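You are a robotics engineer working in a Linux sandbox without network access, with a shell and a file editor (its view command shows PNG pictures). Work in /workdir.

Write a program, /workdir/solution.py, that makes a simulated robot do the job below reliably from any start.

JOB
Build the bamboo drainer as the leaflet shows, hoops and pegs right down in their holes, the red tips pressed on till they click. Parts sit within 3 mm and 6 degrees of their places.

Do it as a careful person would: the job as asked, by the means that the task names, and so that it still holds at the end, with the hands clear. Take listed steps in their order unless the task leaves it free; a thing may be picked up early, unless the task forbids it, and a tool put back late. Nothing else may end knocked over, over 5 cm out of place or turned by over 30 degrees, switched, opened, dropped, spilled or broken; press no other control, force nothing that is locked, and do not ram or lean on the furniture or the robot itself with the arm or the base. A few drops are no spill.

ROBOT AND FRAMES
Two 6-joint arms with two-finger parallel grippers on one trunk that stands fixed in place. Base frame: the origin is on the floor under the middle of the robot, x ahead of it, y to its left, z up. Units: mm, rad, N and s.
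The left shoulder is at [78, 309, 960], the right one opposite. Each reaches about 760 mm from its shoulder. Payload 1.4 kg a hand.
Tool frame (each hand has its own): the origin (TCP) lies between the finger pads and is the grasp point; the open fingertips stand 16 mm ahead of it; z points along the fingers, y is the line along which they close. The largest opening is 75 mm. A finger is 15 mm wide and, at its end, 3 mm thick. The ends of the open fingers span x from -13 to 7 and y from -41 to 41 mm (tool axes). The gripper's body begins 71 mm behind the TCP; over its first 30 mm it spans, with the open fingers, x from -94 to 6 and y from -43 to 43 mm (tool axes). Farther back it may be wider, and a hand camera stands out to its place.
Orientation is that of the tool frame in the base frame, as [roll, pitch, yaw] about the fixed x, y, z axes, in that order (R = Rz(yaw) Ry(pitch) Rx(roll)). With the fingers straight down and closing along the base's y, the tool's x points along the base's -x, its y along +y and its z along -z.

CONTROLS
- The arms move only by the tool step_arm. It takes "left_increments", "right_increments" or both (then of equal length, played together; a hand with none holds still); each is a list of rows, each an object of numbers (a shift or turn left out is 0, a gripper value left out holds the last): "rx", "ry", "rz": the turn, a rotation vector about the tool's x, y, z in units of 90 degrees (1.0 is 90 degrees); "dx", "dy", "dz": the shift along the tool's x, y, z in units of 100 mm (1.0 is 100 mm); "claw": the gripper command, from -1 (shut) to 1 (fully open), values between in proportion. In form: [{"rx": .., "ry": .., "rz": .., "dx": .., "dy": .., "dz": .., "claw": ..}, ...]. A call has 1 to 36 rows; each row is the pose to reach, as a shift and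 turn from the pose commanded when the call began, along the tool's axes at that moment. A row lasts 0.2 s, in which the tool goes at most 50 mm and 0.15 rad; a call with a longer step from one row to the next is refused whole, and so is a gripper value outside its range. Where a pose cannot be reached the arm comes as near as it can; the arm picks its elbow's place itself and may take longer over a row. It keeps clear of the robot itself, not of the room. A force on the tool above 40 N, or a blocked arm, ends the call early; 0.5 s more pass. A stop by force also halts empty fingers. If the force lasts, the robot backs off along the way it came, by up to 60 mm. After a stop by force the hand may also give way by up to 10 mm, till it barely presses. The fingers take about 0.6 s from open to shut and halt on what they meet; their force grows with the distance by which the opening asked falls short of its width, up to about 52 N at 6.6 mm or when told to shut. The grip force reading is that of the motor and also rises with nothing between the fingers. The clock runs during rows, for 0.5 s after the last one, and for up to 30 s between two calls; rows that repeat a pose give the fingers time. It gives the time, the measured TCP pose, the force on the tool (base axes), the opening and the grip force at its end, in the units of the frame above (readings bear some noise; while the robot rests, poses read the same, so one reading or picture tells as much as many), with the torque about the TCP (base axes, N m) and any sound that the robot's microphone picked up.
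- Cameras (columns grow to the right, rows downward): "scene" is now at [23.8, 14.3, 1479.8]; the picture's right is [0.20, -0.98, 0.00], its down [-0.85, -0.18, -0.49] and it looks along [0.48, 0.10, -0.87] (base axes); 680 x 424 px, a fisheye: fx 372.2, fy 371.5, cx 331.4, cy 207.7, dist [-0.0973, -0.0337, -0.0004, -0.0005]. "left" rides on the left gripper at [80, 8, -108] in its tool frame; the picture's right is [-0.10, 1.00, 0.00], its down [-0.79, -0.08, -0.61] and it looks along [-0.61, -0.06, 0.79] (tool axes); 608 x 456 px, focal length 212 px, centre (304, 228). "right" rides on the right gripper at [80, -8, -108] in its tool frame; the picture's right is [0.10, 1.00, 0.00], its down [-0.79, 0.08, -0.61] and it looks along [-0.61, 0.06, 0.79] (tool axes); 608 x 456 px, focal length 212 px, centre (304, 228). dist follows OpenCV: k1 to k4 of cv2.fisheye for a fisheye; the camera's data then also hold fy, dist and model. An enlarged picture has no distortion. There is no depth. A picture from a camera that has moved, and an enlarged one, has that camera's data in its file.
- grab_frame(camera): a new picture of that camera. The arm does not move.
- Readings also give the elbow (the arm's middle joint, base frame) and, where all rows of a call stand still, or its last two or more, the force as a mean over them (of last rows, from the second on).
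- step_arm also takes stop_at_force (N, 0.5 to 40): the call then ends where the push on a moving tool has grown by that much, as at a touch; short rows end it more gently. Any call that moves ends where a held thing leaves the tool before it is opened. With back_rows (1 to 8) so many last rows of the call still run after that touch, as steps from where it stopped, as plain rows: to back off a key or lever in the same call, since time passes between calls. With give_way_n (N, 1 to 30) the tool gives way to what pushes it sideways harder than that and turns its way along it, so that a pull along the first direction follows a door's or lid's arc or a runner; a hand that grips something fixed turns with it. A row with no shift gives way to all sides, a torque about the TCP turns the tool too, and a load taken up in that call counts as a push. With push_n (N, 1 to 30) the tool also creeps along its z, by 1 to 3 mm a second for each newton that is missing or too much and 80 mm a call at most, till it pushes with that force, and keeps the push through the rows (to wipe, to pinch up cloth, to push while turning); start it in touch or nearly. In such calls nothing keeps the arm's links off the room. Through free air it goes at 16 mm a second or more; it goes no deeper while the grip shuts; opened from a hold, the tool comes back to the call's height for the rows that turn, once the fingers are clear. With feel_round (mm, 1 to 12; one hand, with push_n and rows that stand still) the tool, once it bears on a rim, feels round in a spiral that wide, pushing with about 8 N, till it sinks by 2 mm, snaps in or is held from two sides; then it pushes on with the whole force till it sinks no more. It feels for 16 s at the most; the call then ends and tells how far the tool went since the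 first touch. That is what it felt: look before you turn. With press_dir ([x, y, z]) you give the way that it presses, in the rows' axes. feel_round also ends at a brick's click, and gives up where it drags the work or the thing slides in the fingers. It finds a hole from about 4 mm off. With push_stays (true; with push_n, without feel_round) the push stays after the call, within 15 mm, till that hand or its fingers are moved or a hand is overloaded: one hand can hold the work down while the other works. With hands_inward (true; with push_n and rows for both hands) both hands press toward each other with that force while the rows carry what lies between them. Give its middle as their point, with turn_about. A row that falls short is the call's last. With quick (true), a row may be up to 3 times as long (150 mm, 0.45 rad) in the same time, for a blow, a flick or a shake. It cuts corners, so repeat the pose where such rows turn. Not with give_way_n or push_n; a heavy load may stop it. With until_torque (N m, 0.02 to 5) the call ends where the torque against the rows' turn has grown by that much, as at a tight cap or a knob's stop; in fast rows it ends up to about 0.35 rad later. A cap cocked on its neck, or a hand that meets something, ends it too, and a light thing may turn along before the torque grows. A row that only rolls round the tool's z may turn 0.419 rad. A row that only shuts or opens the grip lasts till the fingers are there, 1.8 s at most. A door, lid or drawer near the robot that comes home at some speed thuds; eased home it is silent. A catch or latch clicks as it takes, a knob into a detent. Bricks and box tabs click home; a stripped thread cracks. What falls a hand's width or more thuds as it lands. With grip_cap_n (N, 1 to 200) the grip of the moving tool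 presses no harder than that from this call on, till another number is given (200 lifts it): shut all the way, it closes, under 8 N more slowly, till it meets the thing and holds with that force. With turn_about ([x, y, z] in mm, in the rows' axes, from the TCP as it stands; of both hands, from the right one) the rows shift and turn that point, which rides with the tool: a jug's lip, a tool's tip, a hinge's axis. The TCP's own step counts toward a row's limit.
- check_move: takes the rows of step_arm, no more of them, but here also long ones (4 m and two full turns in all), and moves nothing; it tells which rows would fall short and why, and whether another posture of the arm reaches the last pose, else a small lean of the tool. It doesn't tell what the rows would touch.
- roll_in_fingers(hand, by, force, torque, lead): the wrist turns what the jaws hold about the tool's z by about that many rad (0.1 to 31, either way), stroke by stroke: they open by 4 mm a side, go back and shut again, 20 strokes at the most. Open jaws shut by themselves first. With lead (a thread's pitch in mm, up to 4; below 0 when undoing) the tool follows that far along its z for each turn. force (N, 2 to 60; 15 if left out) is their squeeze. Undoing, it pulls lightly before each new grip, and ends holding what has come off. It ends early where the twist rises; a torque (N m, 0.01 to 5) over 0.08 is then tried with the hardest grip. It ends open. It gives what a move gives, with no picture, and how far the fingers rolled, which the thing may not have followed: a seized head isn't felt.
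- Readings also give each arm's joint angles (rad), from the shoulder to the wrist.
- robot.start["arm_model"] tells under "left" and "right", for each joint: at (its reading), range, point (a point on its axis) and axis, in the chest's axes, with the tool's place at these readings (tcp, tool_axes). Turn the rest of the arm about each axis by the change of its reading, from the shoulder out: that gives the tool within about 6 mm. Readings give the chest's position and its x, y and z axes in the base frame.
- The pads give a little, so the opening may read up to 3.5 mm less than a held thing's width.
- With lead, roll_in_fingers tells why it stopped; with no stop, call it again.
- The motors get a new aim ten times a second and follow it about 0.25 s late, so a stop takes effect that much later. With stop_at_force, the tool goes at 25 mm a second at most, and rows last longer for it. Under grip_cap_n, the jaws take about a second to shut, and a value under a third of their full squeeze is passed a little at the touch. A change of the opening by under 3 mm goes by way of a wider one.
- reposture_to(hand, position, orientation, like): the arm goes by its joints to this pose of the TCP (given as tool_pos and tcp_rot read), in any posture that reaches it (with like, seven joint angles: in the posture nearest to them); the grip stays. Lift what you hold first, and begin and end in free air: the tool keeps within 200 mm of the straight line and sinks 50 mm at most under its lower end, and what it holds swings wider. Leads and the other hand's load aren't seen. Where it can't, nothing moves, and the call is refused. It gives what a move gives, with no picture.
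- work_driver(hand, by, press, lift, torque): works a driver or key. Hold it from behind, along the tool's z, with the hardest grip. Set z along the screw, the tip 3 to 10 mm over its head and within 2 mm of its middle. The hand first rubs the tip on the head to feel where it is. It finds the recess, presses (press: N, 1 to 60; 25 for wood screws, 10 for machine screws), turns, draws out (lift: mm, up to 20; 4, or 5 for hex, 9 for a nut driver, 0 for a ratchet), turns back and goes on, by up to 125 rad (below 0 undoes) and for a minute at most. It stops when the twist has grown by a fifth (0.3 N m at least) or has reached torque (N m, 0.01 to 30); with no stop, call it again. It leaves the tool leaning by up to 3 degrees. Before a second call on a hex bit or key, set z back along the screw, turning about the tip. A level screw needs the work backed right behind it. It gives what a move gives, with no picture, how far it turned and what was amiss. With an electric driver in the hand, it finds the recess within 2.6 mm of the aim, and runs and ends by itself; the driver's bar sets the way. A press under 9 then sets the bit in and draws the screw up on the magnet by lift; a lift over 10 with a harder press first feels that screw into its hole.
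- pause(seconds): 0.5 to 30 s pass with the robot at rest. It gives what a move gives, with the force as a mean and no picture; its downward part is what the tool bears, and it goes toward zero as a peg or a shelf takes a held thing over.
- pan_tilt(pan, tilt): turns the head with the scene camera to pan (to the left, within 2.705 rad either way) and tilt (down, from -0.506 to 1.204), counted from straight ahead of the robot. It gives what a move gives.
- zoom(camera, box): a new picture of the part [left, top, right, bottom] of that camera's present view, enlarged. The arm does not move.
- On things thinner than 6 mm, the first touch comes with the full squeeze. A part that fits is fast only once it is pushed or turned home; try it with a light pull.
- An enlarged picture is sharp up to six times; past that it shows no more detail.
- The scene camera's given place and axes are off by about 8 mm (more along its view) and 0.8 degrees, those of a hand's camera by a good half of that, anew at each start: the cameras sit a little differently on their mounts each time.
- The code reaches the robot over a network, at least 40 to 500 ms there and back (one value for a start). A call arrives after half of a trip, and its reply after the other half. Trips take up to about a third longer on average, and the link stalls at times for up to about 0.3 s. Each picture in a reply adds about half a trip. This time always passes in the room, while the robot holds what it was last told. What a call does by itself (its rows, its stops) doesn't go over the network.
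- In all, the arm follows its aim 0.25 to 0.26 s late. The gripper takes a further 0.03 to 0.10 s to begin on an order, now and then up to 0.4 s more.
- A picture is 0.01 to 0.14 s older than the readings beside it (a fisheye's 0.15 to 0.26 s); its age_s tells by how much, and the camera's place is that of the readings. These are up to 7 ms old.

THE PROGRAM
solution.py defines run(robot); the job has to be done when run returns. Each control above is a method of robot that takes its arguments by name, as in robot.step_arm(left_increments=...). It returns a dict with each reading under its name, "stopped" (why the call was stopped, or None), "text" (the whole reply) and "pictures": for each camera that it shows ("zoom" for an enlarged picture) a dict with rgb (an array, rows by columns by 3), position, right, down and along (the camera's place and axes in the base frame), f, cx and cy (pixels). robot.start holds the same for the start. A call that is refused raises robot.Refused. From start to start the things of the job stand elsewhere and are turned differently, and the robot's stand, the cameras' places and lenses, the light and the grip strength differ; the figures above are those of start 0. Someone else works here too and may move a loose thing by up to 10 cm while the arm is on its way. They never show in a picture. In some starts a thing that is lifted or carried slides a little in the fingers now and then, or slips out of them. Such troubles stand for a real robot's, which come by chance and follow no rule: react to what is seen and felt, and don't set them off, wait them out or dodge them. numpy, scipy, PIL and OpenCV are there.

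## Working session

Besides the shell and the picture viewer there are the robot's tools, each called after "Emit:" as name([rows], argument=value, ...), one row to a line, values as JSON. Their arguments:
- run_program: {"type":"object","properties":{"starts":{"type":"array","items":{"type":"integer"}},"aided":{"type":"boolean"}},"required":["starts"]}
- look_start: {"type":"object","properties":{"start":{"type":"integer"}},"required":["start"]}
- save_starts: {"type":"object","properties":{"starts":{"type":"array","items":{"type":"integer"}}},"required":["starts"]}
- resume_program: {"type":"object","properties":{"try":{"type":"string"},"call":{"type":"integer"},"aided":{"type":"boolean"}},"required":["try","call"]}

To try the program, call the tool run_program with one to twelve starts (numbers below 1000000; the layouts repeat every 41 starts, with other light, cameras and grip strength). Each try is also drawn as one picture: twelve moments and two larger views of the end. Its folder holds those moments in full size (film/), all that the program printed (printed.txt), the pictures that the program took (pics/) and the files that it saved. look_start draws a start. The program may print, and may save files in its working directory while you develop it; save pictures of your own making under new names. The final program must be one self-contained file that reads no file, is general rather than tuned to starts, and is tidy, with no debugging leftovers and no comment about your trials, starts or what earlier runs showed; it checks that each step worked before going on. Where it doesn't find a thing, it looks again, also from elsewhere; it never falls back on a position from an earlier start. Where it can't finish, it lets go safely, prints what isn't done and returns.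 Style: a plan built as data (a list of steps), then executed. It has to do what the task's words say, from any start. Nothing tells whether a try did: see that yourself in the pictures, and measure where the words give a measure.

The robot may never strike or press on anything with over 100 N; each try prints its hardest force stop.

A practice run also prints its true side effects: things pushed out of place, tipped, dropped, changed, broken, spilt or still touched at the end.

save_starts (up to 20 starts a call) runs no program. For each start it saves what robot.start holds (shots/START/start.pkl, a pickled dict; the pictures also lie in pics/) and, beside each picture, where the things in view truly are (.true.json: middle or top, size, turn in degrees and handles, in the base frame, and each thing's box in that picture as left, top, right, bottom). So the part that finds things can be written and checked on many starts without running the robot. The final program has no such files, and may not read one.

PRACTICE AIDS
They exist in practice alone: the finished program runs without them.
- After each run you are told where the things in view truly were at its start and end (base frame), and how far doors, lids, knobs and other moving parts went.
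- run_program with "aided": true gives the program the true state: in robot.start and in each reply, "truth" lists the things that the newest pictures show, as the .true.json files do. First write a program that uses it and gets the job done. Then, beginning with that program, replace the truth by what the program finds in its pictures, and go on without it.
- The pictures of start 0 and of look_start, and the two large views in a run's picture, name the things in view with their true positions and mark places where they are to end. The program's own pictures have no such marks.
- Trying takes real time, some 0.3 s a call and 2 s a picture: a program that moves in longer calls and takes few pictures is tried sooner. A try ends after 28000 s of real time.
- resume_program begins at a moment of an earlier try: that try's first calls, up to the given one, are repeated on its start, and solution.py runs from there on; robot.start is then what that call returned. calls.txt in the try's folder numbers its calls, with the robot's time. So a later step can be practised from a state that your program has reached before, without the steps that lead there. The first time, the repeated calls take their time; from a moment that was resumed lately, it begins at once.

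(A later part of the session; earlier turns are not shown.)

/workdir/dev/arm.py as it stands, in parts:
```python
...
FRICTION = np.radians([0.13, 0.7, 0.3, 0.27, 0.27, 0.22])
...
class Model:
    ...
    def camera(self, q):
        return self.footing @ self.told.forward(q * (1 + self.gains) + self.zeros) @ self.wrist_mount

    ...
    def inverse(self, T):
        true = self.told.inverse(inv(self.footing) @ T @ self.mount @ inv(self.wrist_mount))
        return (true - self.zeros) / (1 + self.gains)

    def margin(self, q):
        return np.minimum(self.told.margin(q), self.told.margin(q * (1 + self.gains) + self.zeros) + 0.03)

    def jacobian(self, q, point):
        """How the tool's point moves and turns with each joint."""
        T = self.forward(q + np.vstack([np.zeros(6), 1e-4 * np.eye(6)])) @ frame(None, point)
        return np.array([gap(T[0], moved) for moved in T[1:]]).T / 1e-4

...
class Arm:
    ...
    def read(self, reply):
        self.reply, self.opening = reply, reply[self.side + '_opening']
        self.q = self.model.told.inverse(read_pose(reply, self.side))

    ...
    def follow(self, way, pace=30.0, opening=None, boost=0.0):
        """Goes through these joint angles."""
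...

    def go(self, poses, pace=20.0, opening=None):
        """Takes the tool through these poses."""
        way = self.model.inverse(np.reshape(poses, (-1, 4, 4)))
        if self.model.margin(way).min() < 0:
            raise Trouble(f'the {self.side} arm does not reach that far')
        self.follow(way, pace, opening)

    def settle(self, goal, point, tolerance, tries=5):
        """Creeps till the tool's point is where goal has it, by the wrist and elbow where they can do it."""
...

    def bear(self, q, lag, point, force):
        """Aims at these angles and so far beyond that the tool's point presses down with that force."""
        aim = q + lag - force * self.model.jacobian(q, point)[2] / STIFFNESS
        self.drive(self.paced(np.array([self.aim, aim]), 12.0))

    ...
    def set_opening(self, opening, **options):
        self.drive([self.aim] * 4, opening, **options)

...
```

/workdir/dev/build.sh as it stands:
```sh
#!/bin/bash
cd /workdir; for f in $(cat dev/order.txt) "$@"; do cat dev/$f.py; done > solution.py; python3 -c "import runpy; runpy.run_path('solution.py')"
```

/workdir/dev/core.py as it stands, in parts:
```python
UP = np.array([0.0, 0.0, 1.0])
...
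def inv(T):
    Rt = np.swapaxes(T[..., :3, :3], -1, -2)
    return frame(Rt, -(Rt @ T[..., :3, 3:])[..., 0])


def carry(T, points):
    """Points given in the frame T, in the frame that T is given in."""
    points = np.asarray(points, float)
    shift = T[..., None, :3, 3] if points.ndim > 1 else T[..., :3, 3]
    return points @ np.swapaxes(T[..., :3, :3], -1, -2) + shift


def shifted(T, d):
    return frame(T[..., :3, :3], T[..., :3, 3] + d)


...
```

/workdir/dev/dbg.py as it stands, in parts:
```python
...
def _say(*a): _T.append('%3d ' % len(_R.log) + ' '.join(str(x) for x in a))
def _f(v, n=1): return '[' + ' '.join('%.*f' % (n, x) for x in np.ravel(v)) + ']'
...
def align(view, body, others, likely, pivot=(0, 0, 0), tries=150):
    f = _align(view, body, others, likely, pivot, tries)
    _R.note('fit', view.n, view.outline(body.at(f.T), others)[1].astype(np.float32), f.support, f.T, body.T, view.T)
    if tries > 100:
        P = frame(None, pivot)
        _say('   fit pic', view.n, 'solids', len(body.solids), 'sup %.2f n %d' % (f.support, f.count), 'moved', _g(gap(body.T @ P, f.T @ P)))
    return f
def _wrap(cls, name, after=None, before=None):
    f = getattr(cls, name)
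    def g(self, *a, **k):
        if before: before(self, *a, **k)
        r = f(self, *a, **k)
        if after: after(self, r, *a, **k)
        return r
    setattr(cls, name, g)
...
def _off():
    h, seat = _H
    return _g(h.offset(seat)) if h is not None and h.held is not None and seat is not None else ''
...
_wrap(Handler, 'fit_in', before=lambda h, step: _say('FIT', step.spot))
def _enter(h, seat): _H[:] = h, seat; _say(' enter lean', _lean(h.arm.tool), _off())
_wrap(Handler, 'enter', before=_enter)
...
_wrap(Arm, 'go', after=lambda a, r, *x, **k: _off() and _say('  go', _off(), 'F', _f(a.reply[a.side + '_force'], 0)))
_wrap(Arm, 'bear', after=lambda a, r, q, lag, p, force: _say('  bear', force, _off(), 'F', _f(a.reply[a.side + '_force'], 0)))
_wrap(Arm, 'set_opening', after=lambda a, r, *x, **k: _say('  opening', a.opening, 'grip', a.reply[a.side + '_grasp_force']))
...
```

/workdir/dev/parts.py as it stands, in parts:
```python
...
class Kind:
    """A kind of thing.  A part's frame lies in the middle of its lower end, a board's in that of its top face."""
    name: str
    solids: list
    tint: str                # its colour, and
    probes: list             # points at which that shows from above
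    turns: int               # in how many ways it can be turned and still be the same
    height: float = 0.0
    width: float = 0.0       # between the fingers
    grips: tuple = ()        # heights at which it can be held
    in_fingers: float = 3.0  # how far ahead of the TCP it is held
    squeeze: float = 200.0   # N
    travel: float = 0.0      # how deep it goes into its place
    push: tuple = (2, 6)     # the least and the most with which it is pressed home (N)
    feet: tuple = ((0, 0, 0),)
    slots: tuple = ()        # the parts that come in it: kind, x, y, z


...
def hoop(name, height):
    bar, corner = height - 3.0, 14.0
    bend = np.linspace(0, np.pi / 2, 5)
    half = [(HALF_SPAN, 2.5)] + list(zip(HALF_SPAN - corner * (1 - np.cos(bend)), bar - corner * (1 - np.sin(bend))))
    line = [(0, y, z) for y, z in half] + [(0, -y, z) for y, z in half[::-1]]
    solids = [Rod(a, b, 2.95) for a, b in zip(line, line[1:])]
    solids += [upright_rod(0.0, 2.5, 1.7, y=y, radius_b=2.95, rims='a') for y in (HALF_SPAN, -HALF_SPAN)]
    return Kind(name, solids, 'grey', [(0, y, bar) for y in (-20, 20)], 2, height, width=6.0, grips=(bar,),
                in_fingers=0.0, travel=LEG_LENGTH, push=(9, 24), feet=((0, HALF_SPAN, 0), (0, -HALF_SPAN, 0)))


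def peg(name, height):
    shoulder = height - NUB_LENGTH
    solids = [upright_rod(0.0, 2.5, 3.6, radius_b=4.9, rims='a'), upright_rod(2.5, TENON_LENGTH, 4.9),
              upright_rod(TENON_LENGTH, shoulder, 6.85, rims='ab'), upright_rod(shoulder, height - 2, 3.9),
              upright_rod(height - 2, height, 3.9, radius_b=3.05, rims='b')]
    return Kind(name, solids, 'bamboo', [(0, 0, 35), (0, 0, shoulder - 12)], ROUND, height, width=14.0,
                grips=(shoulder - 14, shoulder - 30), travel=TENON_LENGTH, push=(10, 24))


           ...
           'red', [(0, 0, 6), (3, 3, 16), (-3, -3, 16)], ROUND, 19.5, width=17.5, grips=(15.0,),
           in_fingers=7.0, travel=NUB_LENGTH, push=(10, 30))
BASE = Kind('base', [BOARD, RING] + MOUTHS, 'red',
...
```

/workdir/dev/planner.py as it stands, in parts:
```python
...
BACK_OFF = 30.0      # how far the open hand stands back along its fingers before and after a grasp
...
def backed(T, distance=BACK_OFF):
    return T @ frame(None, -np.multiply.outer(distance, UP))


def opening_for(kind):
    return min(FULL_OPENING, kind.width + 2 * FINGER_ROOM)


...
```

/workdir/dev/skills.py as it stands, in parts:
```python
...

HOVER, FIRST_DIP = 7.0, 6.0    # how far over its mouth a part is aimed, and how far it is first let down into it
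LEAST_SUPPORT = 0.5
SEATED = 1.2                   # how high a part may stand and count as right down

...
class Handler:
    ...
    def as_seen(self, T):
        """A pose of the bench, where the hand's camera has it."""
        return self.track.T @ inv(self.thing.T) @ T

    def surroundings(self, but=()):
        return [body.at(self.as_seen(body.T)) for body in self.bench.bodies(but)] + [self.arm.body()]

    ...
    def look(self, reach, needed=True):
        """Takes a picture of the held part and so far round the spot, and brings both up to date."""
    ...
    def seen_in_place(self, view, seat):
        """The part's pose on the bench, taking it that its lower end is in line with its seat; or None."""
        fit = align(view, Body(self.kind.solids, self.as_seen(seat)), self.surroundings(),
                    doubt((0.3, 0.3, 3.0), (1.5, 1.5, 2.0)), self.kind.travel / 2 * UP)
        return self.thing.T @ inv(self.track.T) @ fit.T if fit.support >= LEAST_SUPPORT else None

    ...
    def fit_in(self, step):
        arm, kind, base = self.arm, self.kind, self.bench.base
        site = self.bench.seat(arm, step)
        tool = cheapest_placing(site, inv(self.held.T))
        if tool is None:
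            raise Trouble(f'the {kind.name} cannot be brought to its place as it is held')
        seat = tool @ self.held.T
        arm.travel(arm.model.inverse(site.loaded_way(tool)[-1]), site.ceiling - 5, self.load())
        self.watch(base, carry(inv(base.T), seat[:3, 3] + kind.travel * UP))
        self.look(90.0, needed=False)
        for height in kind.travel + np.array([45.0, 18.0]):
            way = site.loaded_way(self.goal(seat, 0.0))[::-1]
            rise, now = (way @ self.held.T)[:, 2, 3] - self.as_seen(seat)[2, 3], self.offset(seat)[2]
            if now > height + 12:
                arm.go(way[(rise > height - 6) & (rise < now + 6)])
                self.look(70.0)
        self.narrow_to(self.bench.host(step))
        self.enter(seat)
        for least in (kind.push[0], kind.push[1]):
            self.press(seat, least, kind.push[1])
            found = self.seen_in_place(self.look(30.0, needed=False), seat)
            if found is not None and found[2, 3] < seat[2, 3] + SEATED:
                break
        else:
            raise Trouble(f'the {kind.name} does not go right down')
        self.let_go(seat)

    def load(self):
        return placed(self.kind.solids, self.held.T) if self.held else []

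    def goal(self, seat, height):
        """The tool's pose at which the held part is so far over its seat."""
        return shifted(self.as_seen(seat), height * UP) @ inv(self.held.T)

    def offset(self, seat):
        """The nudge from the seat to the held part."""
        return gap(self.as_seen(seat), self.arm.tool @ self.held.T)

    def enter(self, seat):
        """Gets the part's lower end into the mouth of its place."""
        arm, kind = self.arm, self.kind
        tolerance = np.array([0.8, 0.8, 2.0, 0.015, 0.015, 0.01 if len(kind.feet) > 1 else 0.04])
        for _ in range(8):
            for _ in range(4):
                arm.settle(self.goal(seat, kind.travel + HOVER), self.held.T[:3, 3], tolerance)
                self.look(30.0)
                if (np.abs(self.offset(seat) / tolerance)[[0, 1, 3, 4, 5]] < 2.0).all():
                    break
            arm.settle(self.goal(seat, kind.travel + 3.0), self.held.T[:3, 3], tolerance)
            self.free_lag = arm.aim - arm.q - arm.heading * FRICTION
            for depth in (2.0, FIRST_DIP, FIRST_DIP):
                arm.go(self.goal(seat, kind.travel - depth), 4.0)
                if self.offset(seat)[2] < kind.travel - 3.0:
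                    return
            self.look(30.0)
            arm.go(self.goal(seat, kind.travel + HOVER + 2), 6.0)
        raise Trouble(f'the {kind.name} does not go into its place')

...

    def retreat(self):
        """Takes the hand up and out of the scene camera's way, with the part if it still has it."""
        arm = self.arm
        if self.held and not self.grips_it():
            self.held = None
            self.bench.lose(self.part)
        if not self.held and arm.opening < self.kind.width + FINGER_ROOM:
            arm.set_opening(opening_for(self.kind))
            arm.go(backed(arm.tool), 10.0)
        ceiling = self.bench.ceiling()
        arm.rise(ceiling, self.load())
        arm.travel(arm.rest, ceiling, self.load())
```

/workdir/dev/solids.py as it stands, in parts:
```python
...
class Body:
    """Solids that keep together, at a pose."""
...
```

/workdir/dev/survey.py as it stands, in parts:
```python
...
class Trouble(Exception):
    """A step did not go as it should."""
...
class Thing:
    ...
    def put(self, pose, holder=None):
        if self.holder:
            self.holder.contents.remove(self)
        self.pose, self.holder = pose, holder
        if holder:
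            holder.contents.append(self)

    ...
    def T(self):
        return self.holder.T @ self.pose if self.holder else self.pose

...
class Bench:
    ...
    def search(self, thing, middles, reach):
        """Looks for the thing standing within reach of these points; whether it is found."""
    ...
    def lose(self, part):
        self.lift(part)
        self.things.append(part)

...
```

```bash
cd /workdir/dev; python3 - <<'EOF'
s=open('arm.py').read()
s=s.replace('''    def bear(self''','''    def wriggle(self, goal, point, radius):
        """Goes to the goal while the tool's point makes small level circles, which let a part slip off an edge."""
        t = np.linspace(0, 1, 25)[1:, None]
        circles = radius * np.sqrt(np.abs(np.sin(np.pi * t))) * np.c_[np.cos(6 * np.pi * t), np.sin(6 * np.pi * t), 0 * t]
        way = self.q + t * (self.reach(goal) - self.q)
        way[:, 2:5] += circles @ np.linalg.pinv(self.model.jacobian(self.q, point)[:3, 2:5], 0.1).T
        self.follow(way, 3.0)

    def bear(self''')
s=s.replace('''    def go(self, poses, pace=20.0, opening=None):
        """Takes the tool through these poses."""
        way = self.model.inverse(np.reshape(poses, (-1, 4, 4)))
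        if self.model.margin(way).min() < 0:
            raise Trouble(f'the {self.side} arm does not reach that far')
        self.follow(way, pace, opening)
''','''    def reach(self, poses):
        q = self.model.inverse(poses)
        if self.model.margin(q).min() < 0:
            raise Trouble(f'the {self.side} arm does not reach that far')
        return q

    def go(self, poses, pace=20.0):
        """Takes the tool through these poses."""
        if len(poses):
            self.follow(self.reach(poses), pace)
''')
open('arm.py','w').write(s)

s=open('skills.py').read()
a=s.index("    def enter(self"); b=s.index("    def retreat(self")
s=s[:a]+'''    def enter(self, seat, aside):
        """Aims the part's lower end at the mouth of its place, or so far aside, and tries whether it goes in."""
        arm, kind = self.arm, self.kind
        tolerance = np.array([0.8, 0.8, 2.0, 0.015, 0.015, 0.01 if len(kind.feet) > 1 else 0.04])
        for _ in range(4):
            arm.settle(self.goal(seat, kind.travel + HOVER), self.held.T[:3, 3], tolerance)
            self.look(30.0)
            if (np.abs(self.offset(seat) / tolerance)[[0, 1, 3, 4, 5]] < 2.5).all():
                break
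        sight = (seat - arm.model.camera(arm.q))[:2, 3] @ [1, 1j]
        aside = aside * sight / abs(sight)
        seat = shifted(seat, [aside.real, aside.imag, 0.0])
        arm.settle(self.goal(seat, kind.travel + 3.0), self.held.T[:3, 3], tolerance, 4)
        self.free_lag = arm.aim - arm.q - arm.heading * FRICTION
        arm.wriggle(self.goal(seat, kind.travel - FIRST_DIP), self.held.T[:3, 3], 1.0)
        return self.offset(seat)[2] < kind.travel - 2.0

    def press(self, seat, least, most):
        """Lets the part down, pushing harder where it sticks, and eases off again; whether it got down."""
        arm, point = self.arm, self.held.T[:3, 3]
        lag, force, left = arm.aim - arm.q, 0.0, self.offset(seat)[2]
        for _ in range(40):
            arm.bear(arm.reach(self.goal(seat, left - max(3.0, left / 3))), lag, point, force)
            before, left = left, self.offset(seat)[2]
            lag = lag + 0.4 * (arm.reach(self.goal(seat, left)) - arm.q)
            if before - left < 1.0:
                if force >= (least if left < 1.0 else most if left < LAST_STRETCH else 3.0):
                    break
                force += 3.0
        arm.bear(arm.reach(self.goal(seat, left)), self.free_lag + arm.heading * FRICTION / 2, point, 0.0)
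        return left < LAST_STRETCH

    def is_home(self, seat):
        self.arm.settle(self.goal(seat, self.offset(seat)[2]), self.kind.in_fingers * UP,
                        np.array([1.0, 1.0, 3.0, 0.03, 0.03, 0.03]), 3)
        found = self.seen_in_place(self.look(30.0, needed=False), seat)
        return found is not None and found[2, 3] < seat[2, 3] + SEATED

    def let_go(self, seat):
        arm, base = self.arm, self.bench.base
        arm.set_opening(opening_for(self.kind))
        self.held = None
        self.part.put(inv(base.T) @ seat, base)
        arm.go(backed(arm.tool, np.linspace(10.0, BACK_OFF, 3)), 10.0)
        self.track.pivot = carry(inv(self.thing.T) @ seat, self.kind.height / 2 * UP)
        found = self.seen_in_place(self.look(self.kind.height / 2 + 15, needed=False), seat)
        if found is None:
            self.bench.lose(self.part)
            raise Trouble(f'the {self.kind.name} is not seen in its place')
        self.part.put(inv(base.T) @ found, base)

'''+s[b:]
a=s.index("        self.enter(seat)\n"); b=s.index("    def load(self")
s=s[:a]+'''        for aside in ASIDES:
            if self.enter(seat, aside) and self.press(seat, *kind.push):
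                if self.is_home(seat) or self.press(seat, kind.push[1], kind.push[1]) and self.is_home(seat):
                    return self.let_go(seat)
            arm.go(self.goal(seat, np.linspace(self.offset(seat)[2], kind.travel + HOVER + 3, 6)[1:]), 6.0)
        raise Trouble(f'the {kind.name} does not go into its place')

'''+s[b:]
s=s.replace("return shifted(self.as_seen(seat), height * UP) @ inv(self.held.T)","return shifted(self.as_seen(seat), np.multiply.outer(height, UP)) @ inv(self.held.T)")
s=s.replace("HOVER, FIRST_DIP = 7.0, 6.0 ","HOVER, FIRST_DIP = 7.0, 7.0 ")
s=s.replace("LEAST_SUPPORT = 0.5\n","LAST_STRETCH = 7.0             # only this near its seat is a part pushed hard\nASIDES = (0, 0, 1.2, -1.2, 1.2j, -1.2j, 2.2, -2.2)    # along the line of sight and across it\nLEAST_SUPPORT = 0.5\n")
s=s.replace("fit = align(view, Body(self.kind.solids, self.as_seen(seat)), self.surroundings(),","fit = align(view, Body(self.kind.solids, self.as_seen(seat)), self.surroundings([self.part]),")
s=s.replace("arm.go(backed(arm.tool), 10.0)","arm.go(backed(arm.tool, [BACK_OFF]), 10.0)")
open('skills.py','w').write(s)
s=open('parts.py').read()
s=s.replace("push=(9, 24)","push=(6, 18)").replace("push=(10, 24)","push=(6, 18)").replace("push=(10, 30)","push=(9, 27)").replace("push: tuple = (2, 6)","push: tuple = (0, 6)")
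open('parts.py','w').write(s)
s=open('dbg.py').read()
s=s.replace("def _enter(h, seat):","def _enter(h, seat, aside):")
s=s.replace("_wrap(Arm, 'bear'","_wrap(Arm, 'wriggle', after=lambda a, r, *x, **k: _say('  wriggle', _off(), 'F', _f(a.reply[a.side + '_force'], 0)))\n_wrap(Arm, 'bear'")
open('dbg.py','w').write(s)
EOF
cd ..; dev/build.sh rec dbg; cat > dev/tr.sh <<'EOF'
#!/bin/bash
# tr.sh RUN from to : trace without fits
awk -v a=$2 -v b=$3 '$1>=a && $1<=b' /workdir/runs/$1/trace.txt | grep -v "${4:-fit pic}" | cut -c1-120
EOF
cat > dev/sum.py <<'EOF'
import sys,re,glob
for d in sorted(glob.glob('/workdir/runs/'+sys.argv[1]+'*')):
    out=[]; L=open(d+'/trace.txt').read().split('\n')
    for l in L:
        if 'TAKE' in l: out.append('\n  '+l.split()[0]+' '+l.split('TAKE')[1].split('[')[0].strip()+':')
        elif ' enter' in l: out.append('e'+l.split('lean')[1].split()[0])
        elif 'SEEN' in l:
            v=re.findall(r'-?\d+\.\d',l); out.append('(%s|%s,%s)'%(v[2],v[3],v[4]) if v else '(None)')
        elif '!!' in l: out.append(l.split()[0]+l.split('!!')[1][:150])
        elif 'retreat' in l and 'Trouble' in l: out.append(l.split()[0]+' T:'+l.split('Trouble:')[1])
    txt=' '.join(out)
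    if len(sys.argv)>2: txt='\n'.join(x for x in txt.split('\n') if re.search(r" T:|None|\['|e\d+ .*e\d+ .*e\d+",x.replace("['sound: a click'] None","")))
    print(d.split('/')[-1],txt)
    if any('Traceback' in l for l in L): print('   ',' / '.join(x.strip() for x in L[-6:]))
EOF
chmod +x dev/tr.sh
```

```text
(no output)
```

Emit:
run_program(starts=[5,8])

```text
start 5: the program ran to its end; ended at 1965 s after 1546 calls; force stops 0; side effects: drainer divider is still touched; picture: runs/018_start5/film.png
truly, at the start (base frame, mm): drainer base middle [422.0, 27.0, 758.0], turned -23.0 degrees; tall plate hoop middle [358.0, 356.0, 801.0], turned -75.0 degrees; tall plate hoop middle [380.0, 271.0, 801.0], turned -75.0 degrees; low plate hoop middle [347.0, 399.0, 783.0], turned -75.0 degrees; low plate hoop middle [369.0, 314.0, 783.0], turned -75.0 degrees; cutlery cup middle [438.0, 421.0, 805.0], turned 111.0 degrees; cup divider middle [505.0, 326.0, 815.0], turned -75.0 degrees; long cup peg middle [484.0, -258.0, 810.0], turned -85.0 degrees; long cup peg middle [489.0, -328.0, 810.0], turned -85.0 degrees; short cup peg middle [419.0, -263.0, 790.0], turned -85.0 degrees; short cup peg middle [425.0, -333.0, 790.0], turned -85.0 degrees; peg tip middle [339.0, -239.0, 770.0], turned 110.0 degrees; peg tip middle [360.0, -338.0, 770.0], turned 95.0 degrees; peg tip middle [289.0, -266.0, 770.0], turned 94.0 degrees; peg tip middle [308.0, -342.0, 770.0], turned 95.0 degrees; hoop packing middle [421.0, 350.0, 750.0], turned -75.0 degrees
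truly, at the end (base frame, mm): drainer base middle [422.0, 27.0, 758.0], turned -23.0 degrees; tall plate hoop middle [322.0, 70.0, 805.0], turned 157.0 degrees; tall plate hoop middle [295.0, 82.0, 805.0], turned 157.0 degrees; low plate hoop middle [383.0, 44.0, 787.0], turned 157.0 degrees; low plate hoop middle [354.0, 57.0, 787.0], turned 157.0 degrees; cutlery cup middle [536.0, -20.0, 810.0], turned 112.0 degrees; cup divider middle [234.0, 480.0, 1099.0], turned -33.0 degrees; long cup peg middle [484.0, -258.0, 810.0], turned -85.0 degrees; long cup peg middle [489.0, -328.0, 810.0], turned -85.0 degrees; short cup peg middle [419.0, -263.0, 790.0], turned -85.0 degrees; short cup peg middle [425.0, -333.0, 790.0], turned -85.0 degrees; peg tip middle [339.0, -239.0, 770.0], turned 110.0 degrees; peg tip middle [360.0, -338.0, 770.0], turned 95.0 degrees; peg tip middle [289.0, -266.0, 770.0], turned 94.0 degrees; peg tip middle [308.0, -342.0, 770.0], turned 95.0 degrees
Step 5: the divider does not go into its place.
Step 5: the divider does not go into its place.
Step 5: the divider does not go into its place.
Step 5: the divider does not go into its place.
Step 5: the divider does not go into its place.
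<run_path>.Trouble: gave up

start 8: the program ran to its end; ended at 1130 s after 666 calls; force stops 0; side effects: drainer peg3 is still touched; picture: runs/018_start8/film.png
truly, at the start (base frame, mm): drainer base middle [358.0, -18.0, 758.0], turned 76.0 degrees; tall plate hoop middle [332.0, 317.0, 801.0], turned -95.0 degrees; tall plate hoop middle [325.0, 229.0, 801.0], turned -95.0 degrees; low plate hoop middle [335.0, 361.0, 783.0], turned -95.0 degrees; low plate hoop middle [328.0, 273.0, 783.0], turned -95.0 degrees; cutlery cup middle [468.0, 329.0, 805.0], turned -95.0 degrees; cup divider middle [461.0, 239.0, 815.0], turned -95.0 degrees; long cup peg middle [426.0, -282.0, 810.0], turned -75.0 degrees; long cup peg middle [444.0, -350.0, 810.0], turned -75.0 degrees; short cup peg middle [363.0, -299.0, 790.0], turned -75.0 degrees; short cup peg middle [381.0, -367.0, 790.0], turned -75.0 degrees; peg tip middle [309.0, -282.0, 770.0], turned 41.0 degrees; peg tip middle [309.0, -395.0, 770.0], turned 72.0 degrees; peg tip middle [250.0, -303.0, 770.0], turned -154.0 degrees; peg tip middle [268.0, -397.0, 770.0], turned 105.0 degrees; hoop packing middle [390.0, 290.0, 750.0], turned -95.0 degrees
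truly, at the end (base frame, mm): drainer base middle [358.0, -18.0, 758.0], turned 76.0 degrees; tall plate hoop middle [332.0, -121.0, 805.0], turned -104.0 degrees; tall plate hoop middle [324.0, -152.0, 805.0], turned -104.0 degrees; low plate hoop middle [348.0, -59.0, 787.0], turned -104.0 degrees; low plate hoop middle [340.0, -90.0, 787.0], turned -104.0 degrees; cutlery cup middle [386.0, 103.0, 810.0], turned -125.0 degrees; cup divider middle [386.0, 104.0, 824.0], turned -104.0 degrees; long cup peg middle [326.0, 64.0, 814.0], turned 136.0 degrees; long cup peg middle [310.0, -1.0, 814.0], turned 155.0 degrees; short cup peg middle [422.0, 40.0, 794.0], turned 136.0 degrees; short cup peg middle [240.0, -483.0, 1132.0], turned 177.0 degrees; peg tip middle [312.0, -282.0, 770.0], turned 41.0 degrees; peg tip middle [311.0, -395.0, 770.0], turned 71.0 degrees; peg tip middle [253.0, -303.0, 770.0], turned -154.0 degrees; peg tip middle [270.0, -396.0, 770.0], turned 105.0 degrees; peg packing middle [355.0, -338.0, 750.0], turned -75.0 degrees
Step 7: the hand does not see the base where it was.
Step 7: the hand does not see the base where it was.
Step 7: the hand does not see the base where it was.
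Step 7: the hand does not see the base where it was.
Step 7: the hand does not see the base where it was.
<run_path>.Trouble: gave up
```

```bash
cd /workdir; python3 dev/sum.py 018
```

```text
018_start5 
  69 tall hoop: e6 (-0.1|0.1,0.1) (-0.3|-0.7,-1.4) 
  111 tall hoop: e4 (0.3|-0.1,0.6) (-0.2|-0.3,0.2) 
  153 low hoop: e10 (0.3|0.2,0.2) (0.3|-0.2,-0.1) 
  196 low hoop: e11 e10 e11 (-1.1|0.0,-0.4) (-1.3|-0.1,-0.4) 
  254 cup: e34 (0.6|0.4,0.2) (0.1|-0.1,-0.0) 
  290 divider: e40 (1.9|-0.2,-0.9) (1.8|-0.1,-0.7) e40 (1.7|-0.2,0.5) (2.8|-0.1,0.5) e40 e41 (2.2|-0.2,-0.2) (3.8|-0.1,-0.6) e40 (1.7|-0.3,0.3) (1.6|-0.1,0.4) e39 (4.2|0.1,-1.1) (3.8|0.1,-1.0) e40 (1.9|-0.1,-0.4) (1.9|-0.0,-0.4) e40 (2.1|-0.0,-0.2) (1.7|-0.0,-0.4) 532 T: the divider does not go into its place e40 (2.7|0.2,-1.2) (2.5|0.1,-0.7) e41 (1.9|0.0,-0.6) (1.7|-0.1,-1.0) e40 (2.3|-0.1,-0.6) (2.2|-0.0,-0.2) e41 (1.8|-0.2,0.1) (1.8|-0.4,-0.1) e40 (1.7|-0.3,0.4) (1.3|-0.5,0.1) e41 (1.8|0.0,-0.3) (1.8|0.0,-0.9) e40 (1.8|-0.3,-0.6) (1.5|-0.3,-0.8) e41 (1.6|-0.1,0.7) (1.4|-0.1,-0.3) 791 T: the divider does not go into its place e41 (5.2|-0.0,-0.8) (4.7|0.2,-1.2) e41 (1.5|-0.1,0.9) (1.5|-0.1,0.5) e41 (1.8|0.1,-0.3) (1.5|0.7,-0.0) e39 (2.0|0.1,-1.2) (1.9|0.1,-1.0) e40 (1.9|0.0,-0.8) (1.8|0.2,-0.6) e41 (3.0|0.0,-0.2) (4.0|-0.2,-0.8) e40 (1.9|-0.2,-0.2) (2.5|-0.1,-0.2) e41 (2.1|-0.0,-0.8) (1.3|0.4,-0.1) 1060 T: the divider does not go into its place e39 (2.0|0.2,-0.9) (1.9|0.1,-0.9) e41 (1.6|-0.2,0.6) (1.3|-0.2,0.6) e41 (1.6|-0.3,0.5) (1.9|-0.4,0.0) e41 (1.8|-0.2,-0.1) (1.8|-0.1,-0.4) e40 (1.9|-0.2,-0.4) (1.9|0.0,0.1) e41 (1.9|-0.1,-0.5) (1.8|-0.1,-0.7) e41 (1.9|-0.1,-0.3) (1.9|-0.1,-0.2) e41 (1.6|-0.0,0.2) (1.7|-0.3,0.2) 1303 T: the divider does not go into its place e41 (4.4|0.0,-1.1) (2.1|0.1,-0.8) e40 (1.6|-0.1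,0.5) (1.6|-0.3,0.5) e41 (1.6|0.2,0.1) (1.8|-0.3,-0.1) e41 (1.9|-0.2,-0.3) (1.9|-0.2,-0.4) e41 (2.4|0.0,-0.7) (2.0|0.2,-0.9) e42 (1.9|0.4,-0.7) (2.0|0.3,-0.8) e41 (1.9|0.1,-0.8) (2.0|-0.0,-1.0) e42 (1.6|-0.2,0.8) (1.8|-0.2,0.1) 1545 T: the divider does not go into its place
    ~~~~~~~~~^^^^^^^^^^^^^^^^^^^ / File "solution.py", line 1508, in carry_out / raise Trouble('gave up') / <run_path>.Trouble: gave up /  / 
018_start8 
  77 tall hoop: e17 (-1.6|0.1,-0.1) (-1.4|0.1,0.2) 
  122 tall hoop: e14 e15 (-0.7|1.0,0.1) (-1.9|-0.1,0.1) 
  178 low hoop: e16 (-0.8|1.1,0.1) (-0.6|1.7,-0.4) 
  227 low hoop: e10 (0.4|0.0,-0.2) (-0.2|-0.4,-0.1) 
  272 cup: e1 (0.5|-0.1,-0.4) (0.2|0.2,-0.0) 
  308 divider: e15 e16 (2.2|-0.8,-1.6) (2.4|-0.3,-1.5) e15 e16 (2.0|-0.7,-1.1) (1.8|0.3,-0.5) e14 (0.2|-1.0,1.4) (2.5|-0.9,-0.8) 
  458 long peg: e5 (1.3|0.5,0.2) (1.1|0.4,0.2) (-0.1|0.1,0.0) 
  509 long peg: e1 (0.6|0.4,0.2) (0.4|-0.2,0.2) 
  549 short peg: e7 (-0.4|1.0,0.0) (-1.7|2.1,1.4) 
  592 short peg: e0 611 T: the hand does not see the base where it was e2 624 T: the hand does not see the base where it was e2 638 T: the hand does not see the base where it was e2 651 T: the hand does not see the base where it was e2 665 T: the hand does not see the base where it was
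    ~~~~~~~~~^^^^^^^^^^^^^^^^^^^ / File "solution.py", line 1508, in carry_out / raise Trouble('gave up') / <run_path>.Trouble: gave up /  / 
```

```bash
cd /workdir; wc -l dev/*.py; cat dev/build.sh; ls runs | tail -20
```

```text
   192 dev/arm.py
    72 dev/cal1.py
    14 dev/cal2.py
    21 dev/cal3.py
    30 dev/cal4.py
    67 dev/calib.py
   135 dev/core.py
    58 dev/dbg.py
    23 dev/dry.py
    40 dev/exp_cal.py
    47 dev/exp_close.py
    30 dev/exp_grip.py
     9 dev/exp_micro.py
    23 dev/exp_rep.py
    12 dev/exp_survey.py
    27 dev/fake.py
    30 dev/feas.py
     9 dev/fing.py
    22 dev/geo1.py
    64 dev/geo2.py
    32 dev/geo3.py
    20 dev/geo4.py
    18 dev/geo5.py
    11 dev/geo6.py
    18 dev/geo7.py
    20 dev/gripgrid.py
    22 dev/hand.py
     9 dev/head.py
    59 dev/job.py
    22 dev/kin0.py
     5 dev/lib.py
     8 dev/logs.py
     6 dev/micro.py
    12 dev/micro2.py
    30 dev/mini.py
    19 dev/mont.py
    12 dev/ov.py
    99 dev/parts.py
   126 dev/planner.py
    32 dev/play.py
     9 dev/plot.py
    30 dev/rec.py
   224 dev/skills.py
   182 dev/solids.py
    28 dev/stiff.py
    17 dev/stiff2.py
    14 dev/sum.py
   251 dev/survey.py
    14 dev/sv.py
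     8 dev/t1.py
     4 dev/t2.py
     7 dev/tiles.py
    11 dev/v1.py
    16 dev/v2.py
    15 dev/v3.py
    14 dev/v4.py
   155 dev/vision.py
  2504 total
#!/bin/bash
cd /workdir; for f in $(cat dev/order.txt) "$@"; do cat dev/$f.py; done > solution.py; python3 -c "import runpy; runpy.run_path('solution.py')"
008_start0
009_start0
010_start0
011_start0
012_start0
013_start0
014_start1
014_start11
014_start17
014_start18
014_start19
014_start3
014_start5
014_start8
015_start5
016_start5
017_start5
017_start8
018_start5
018_start8
```

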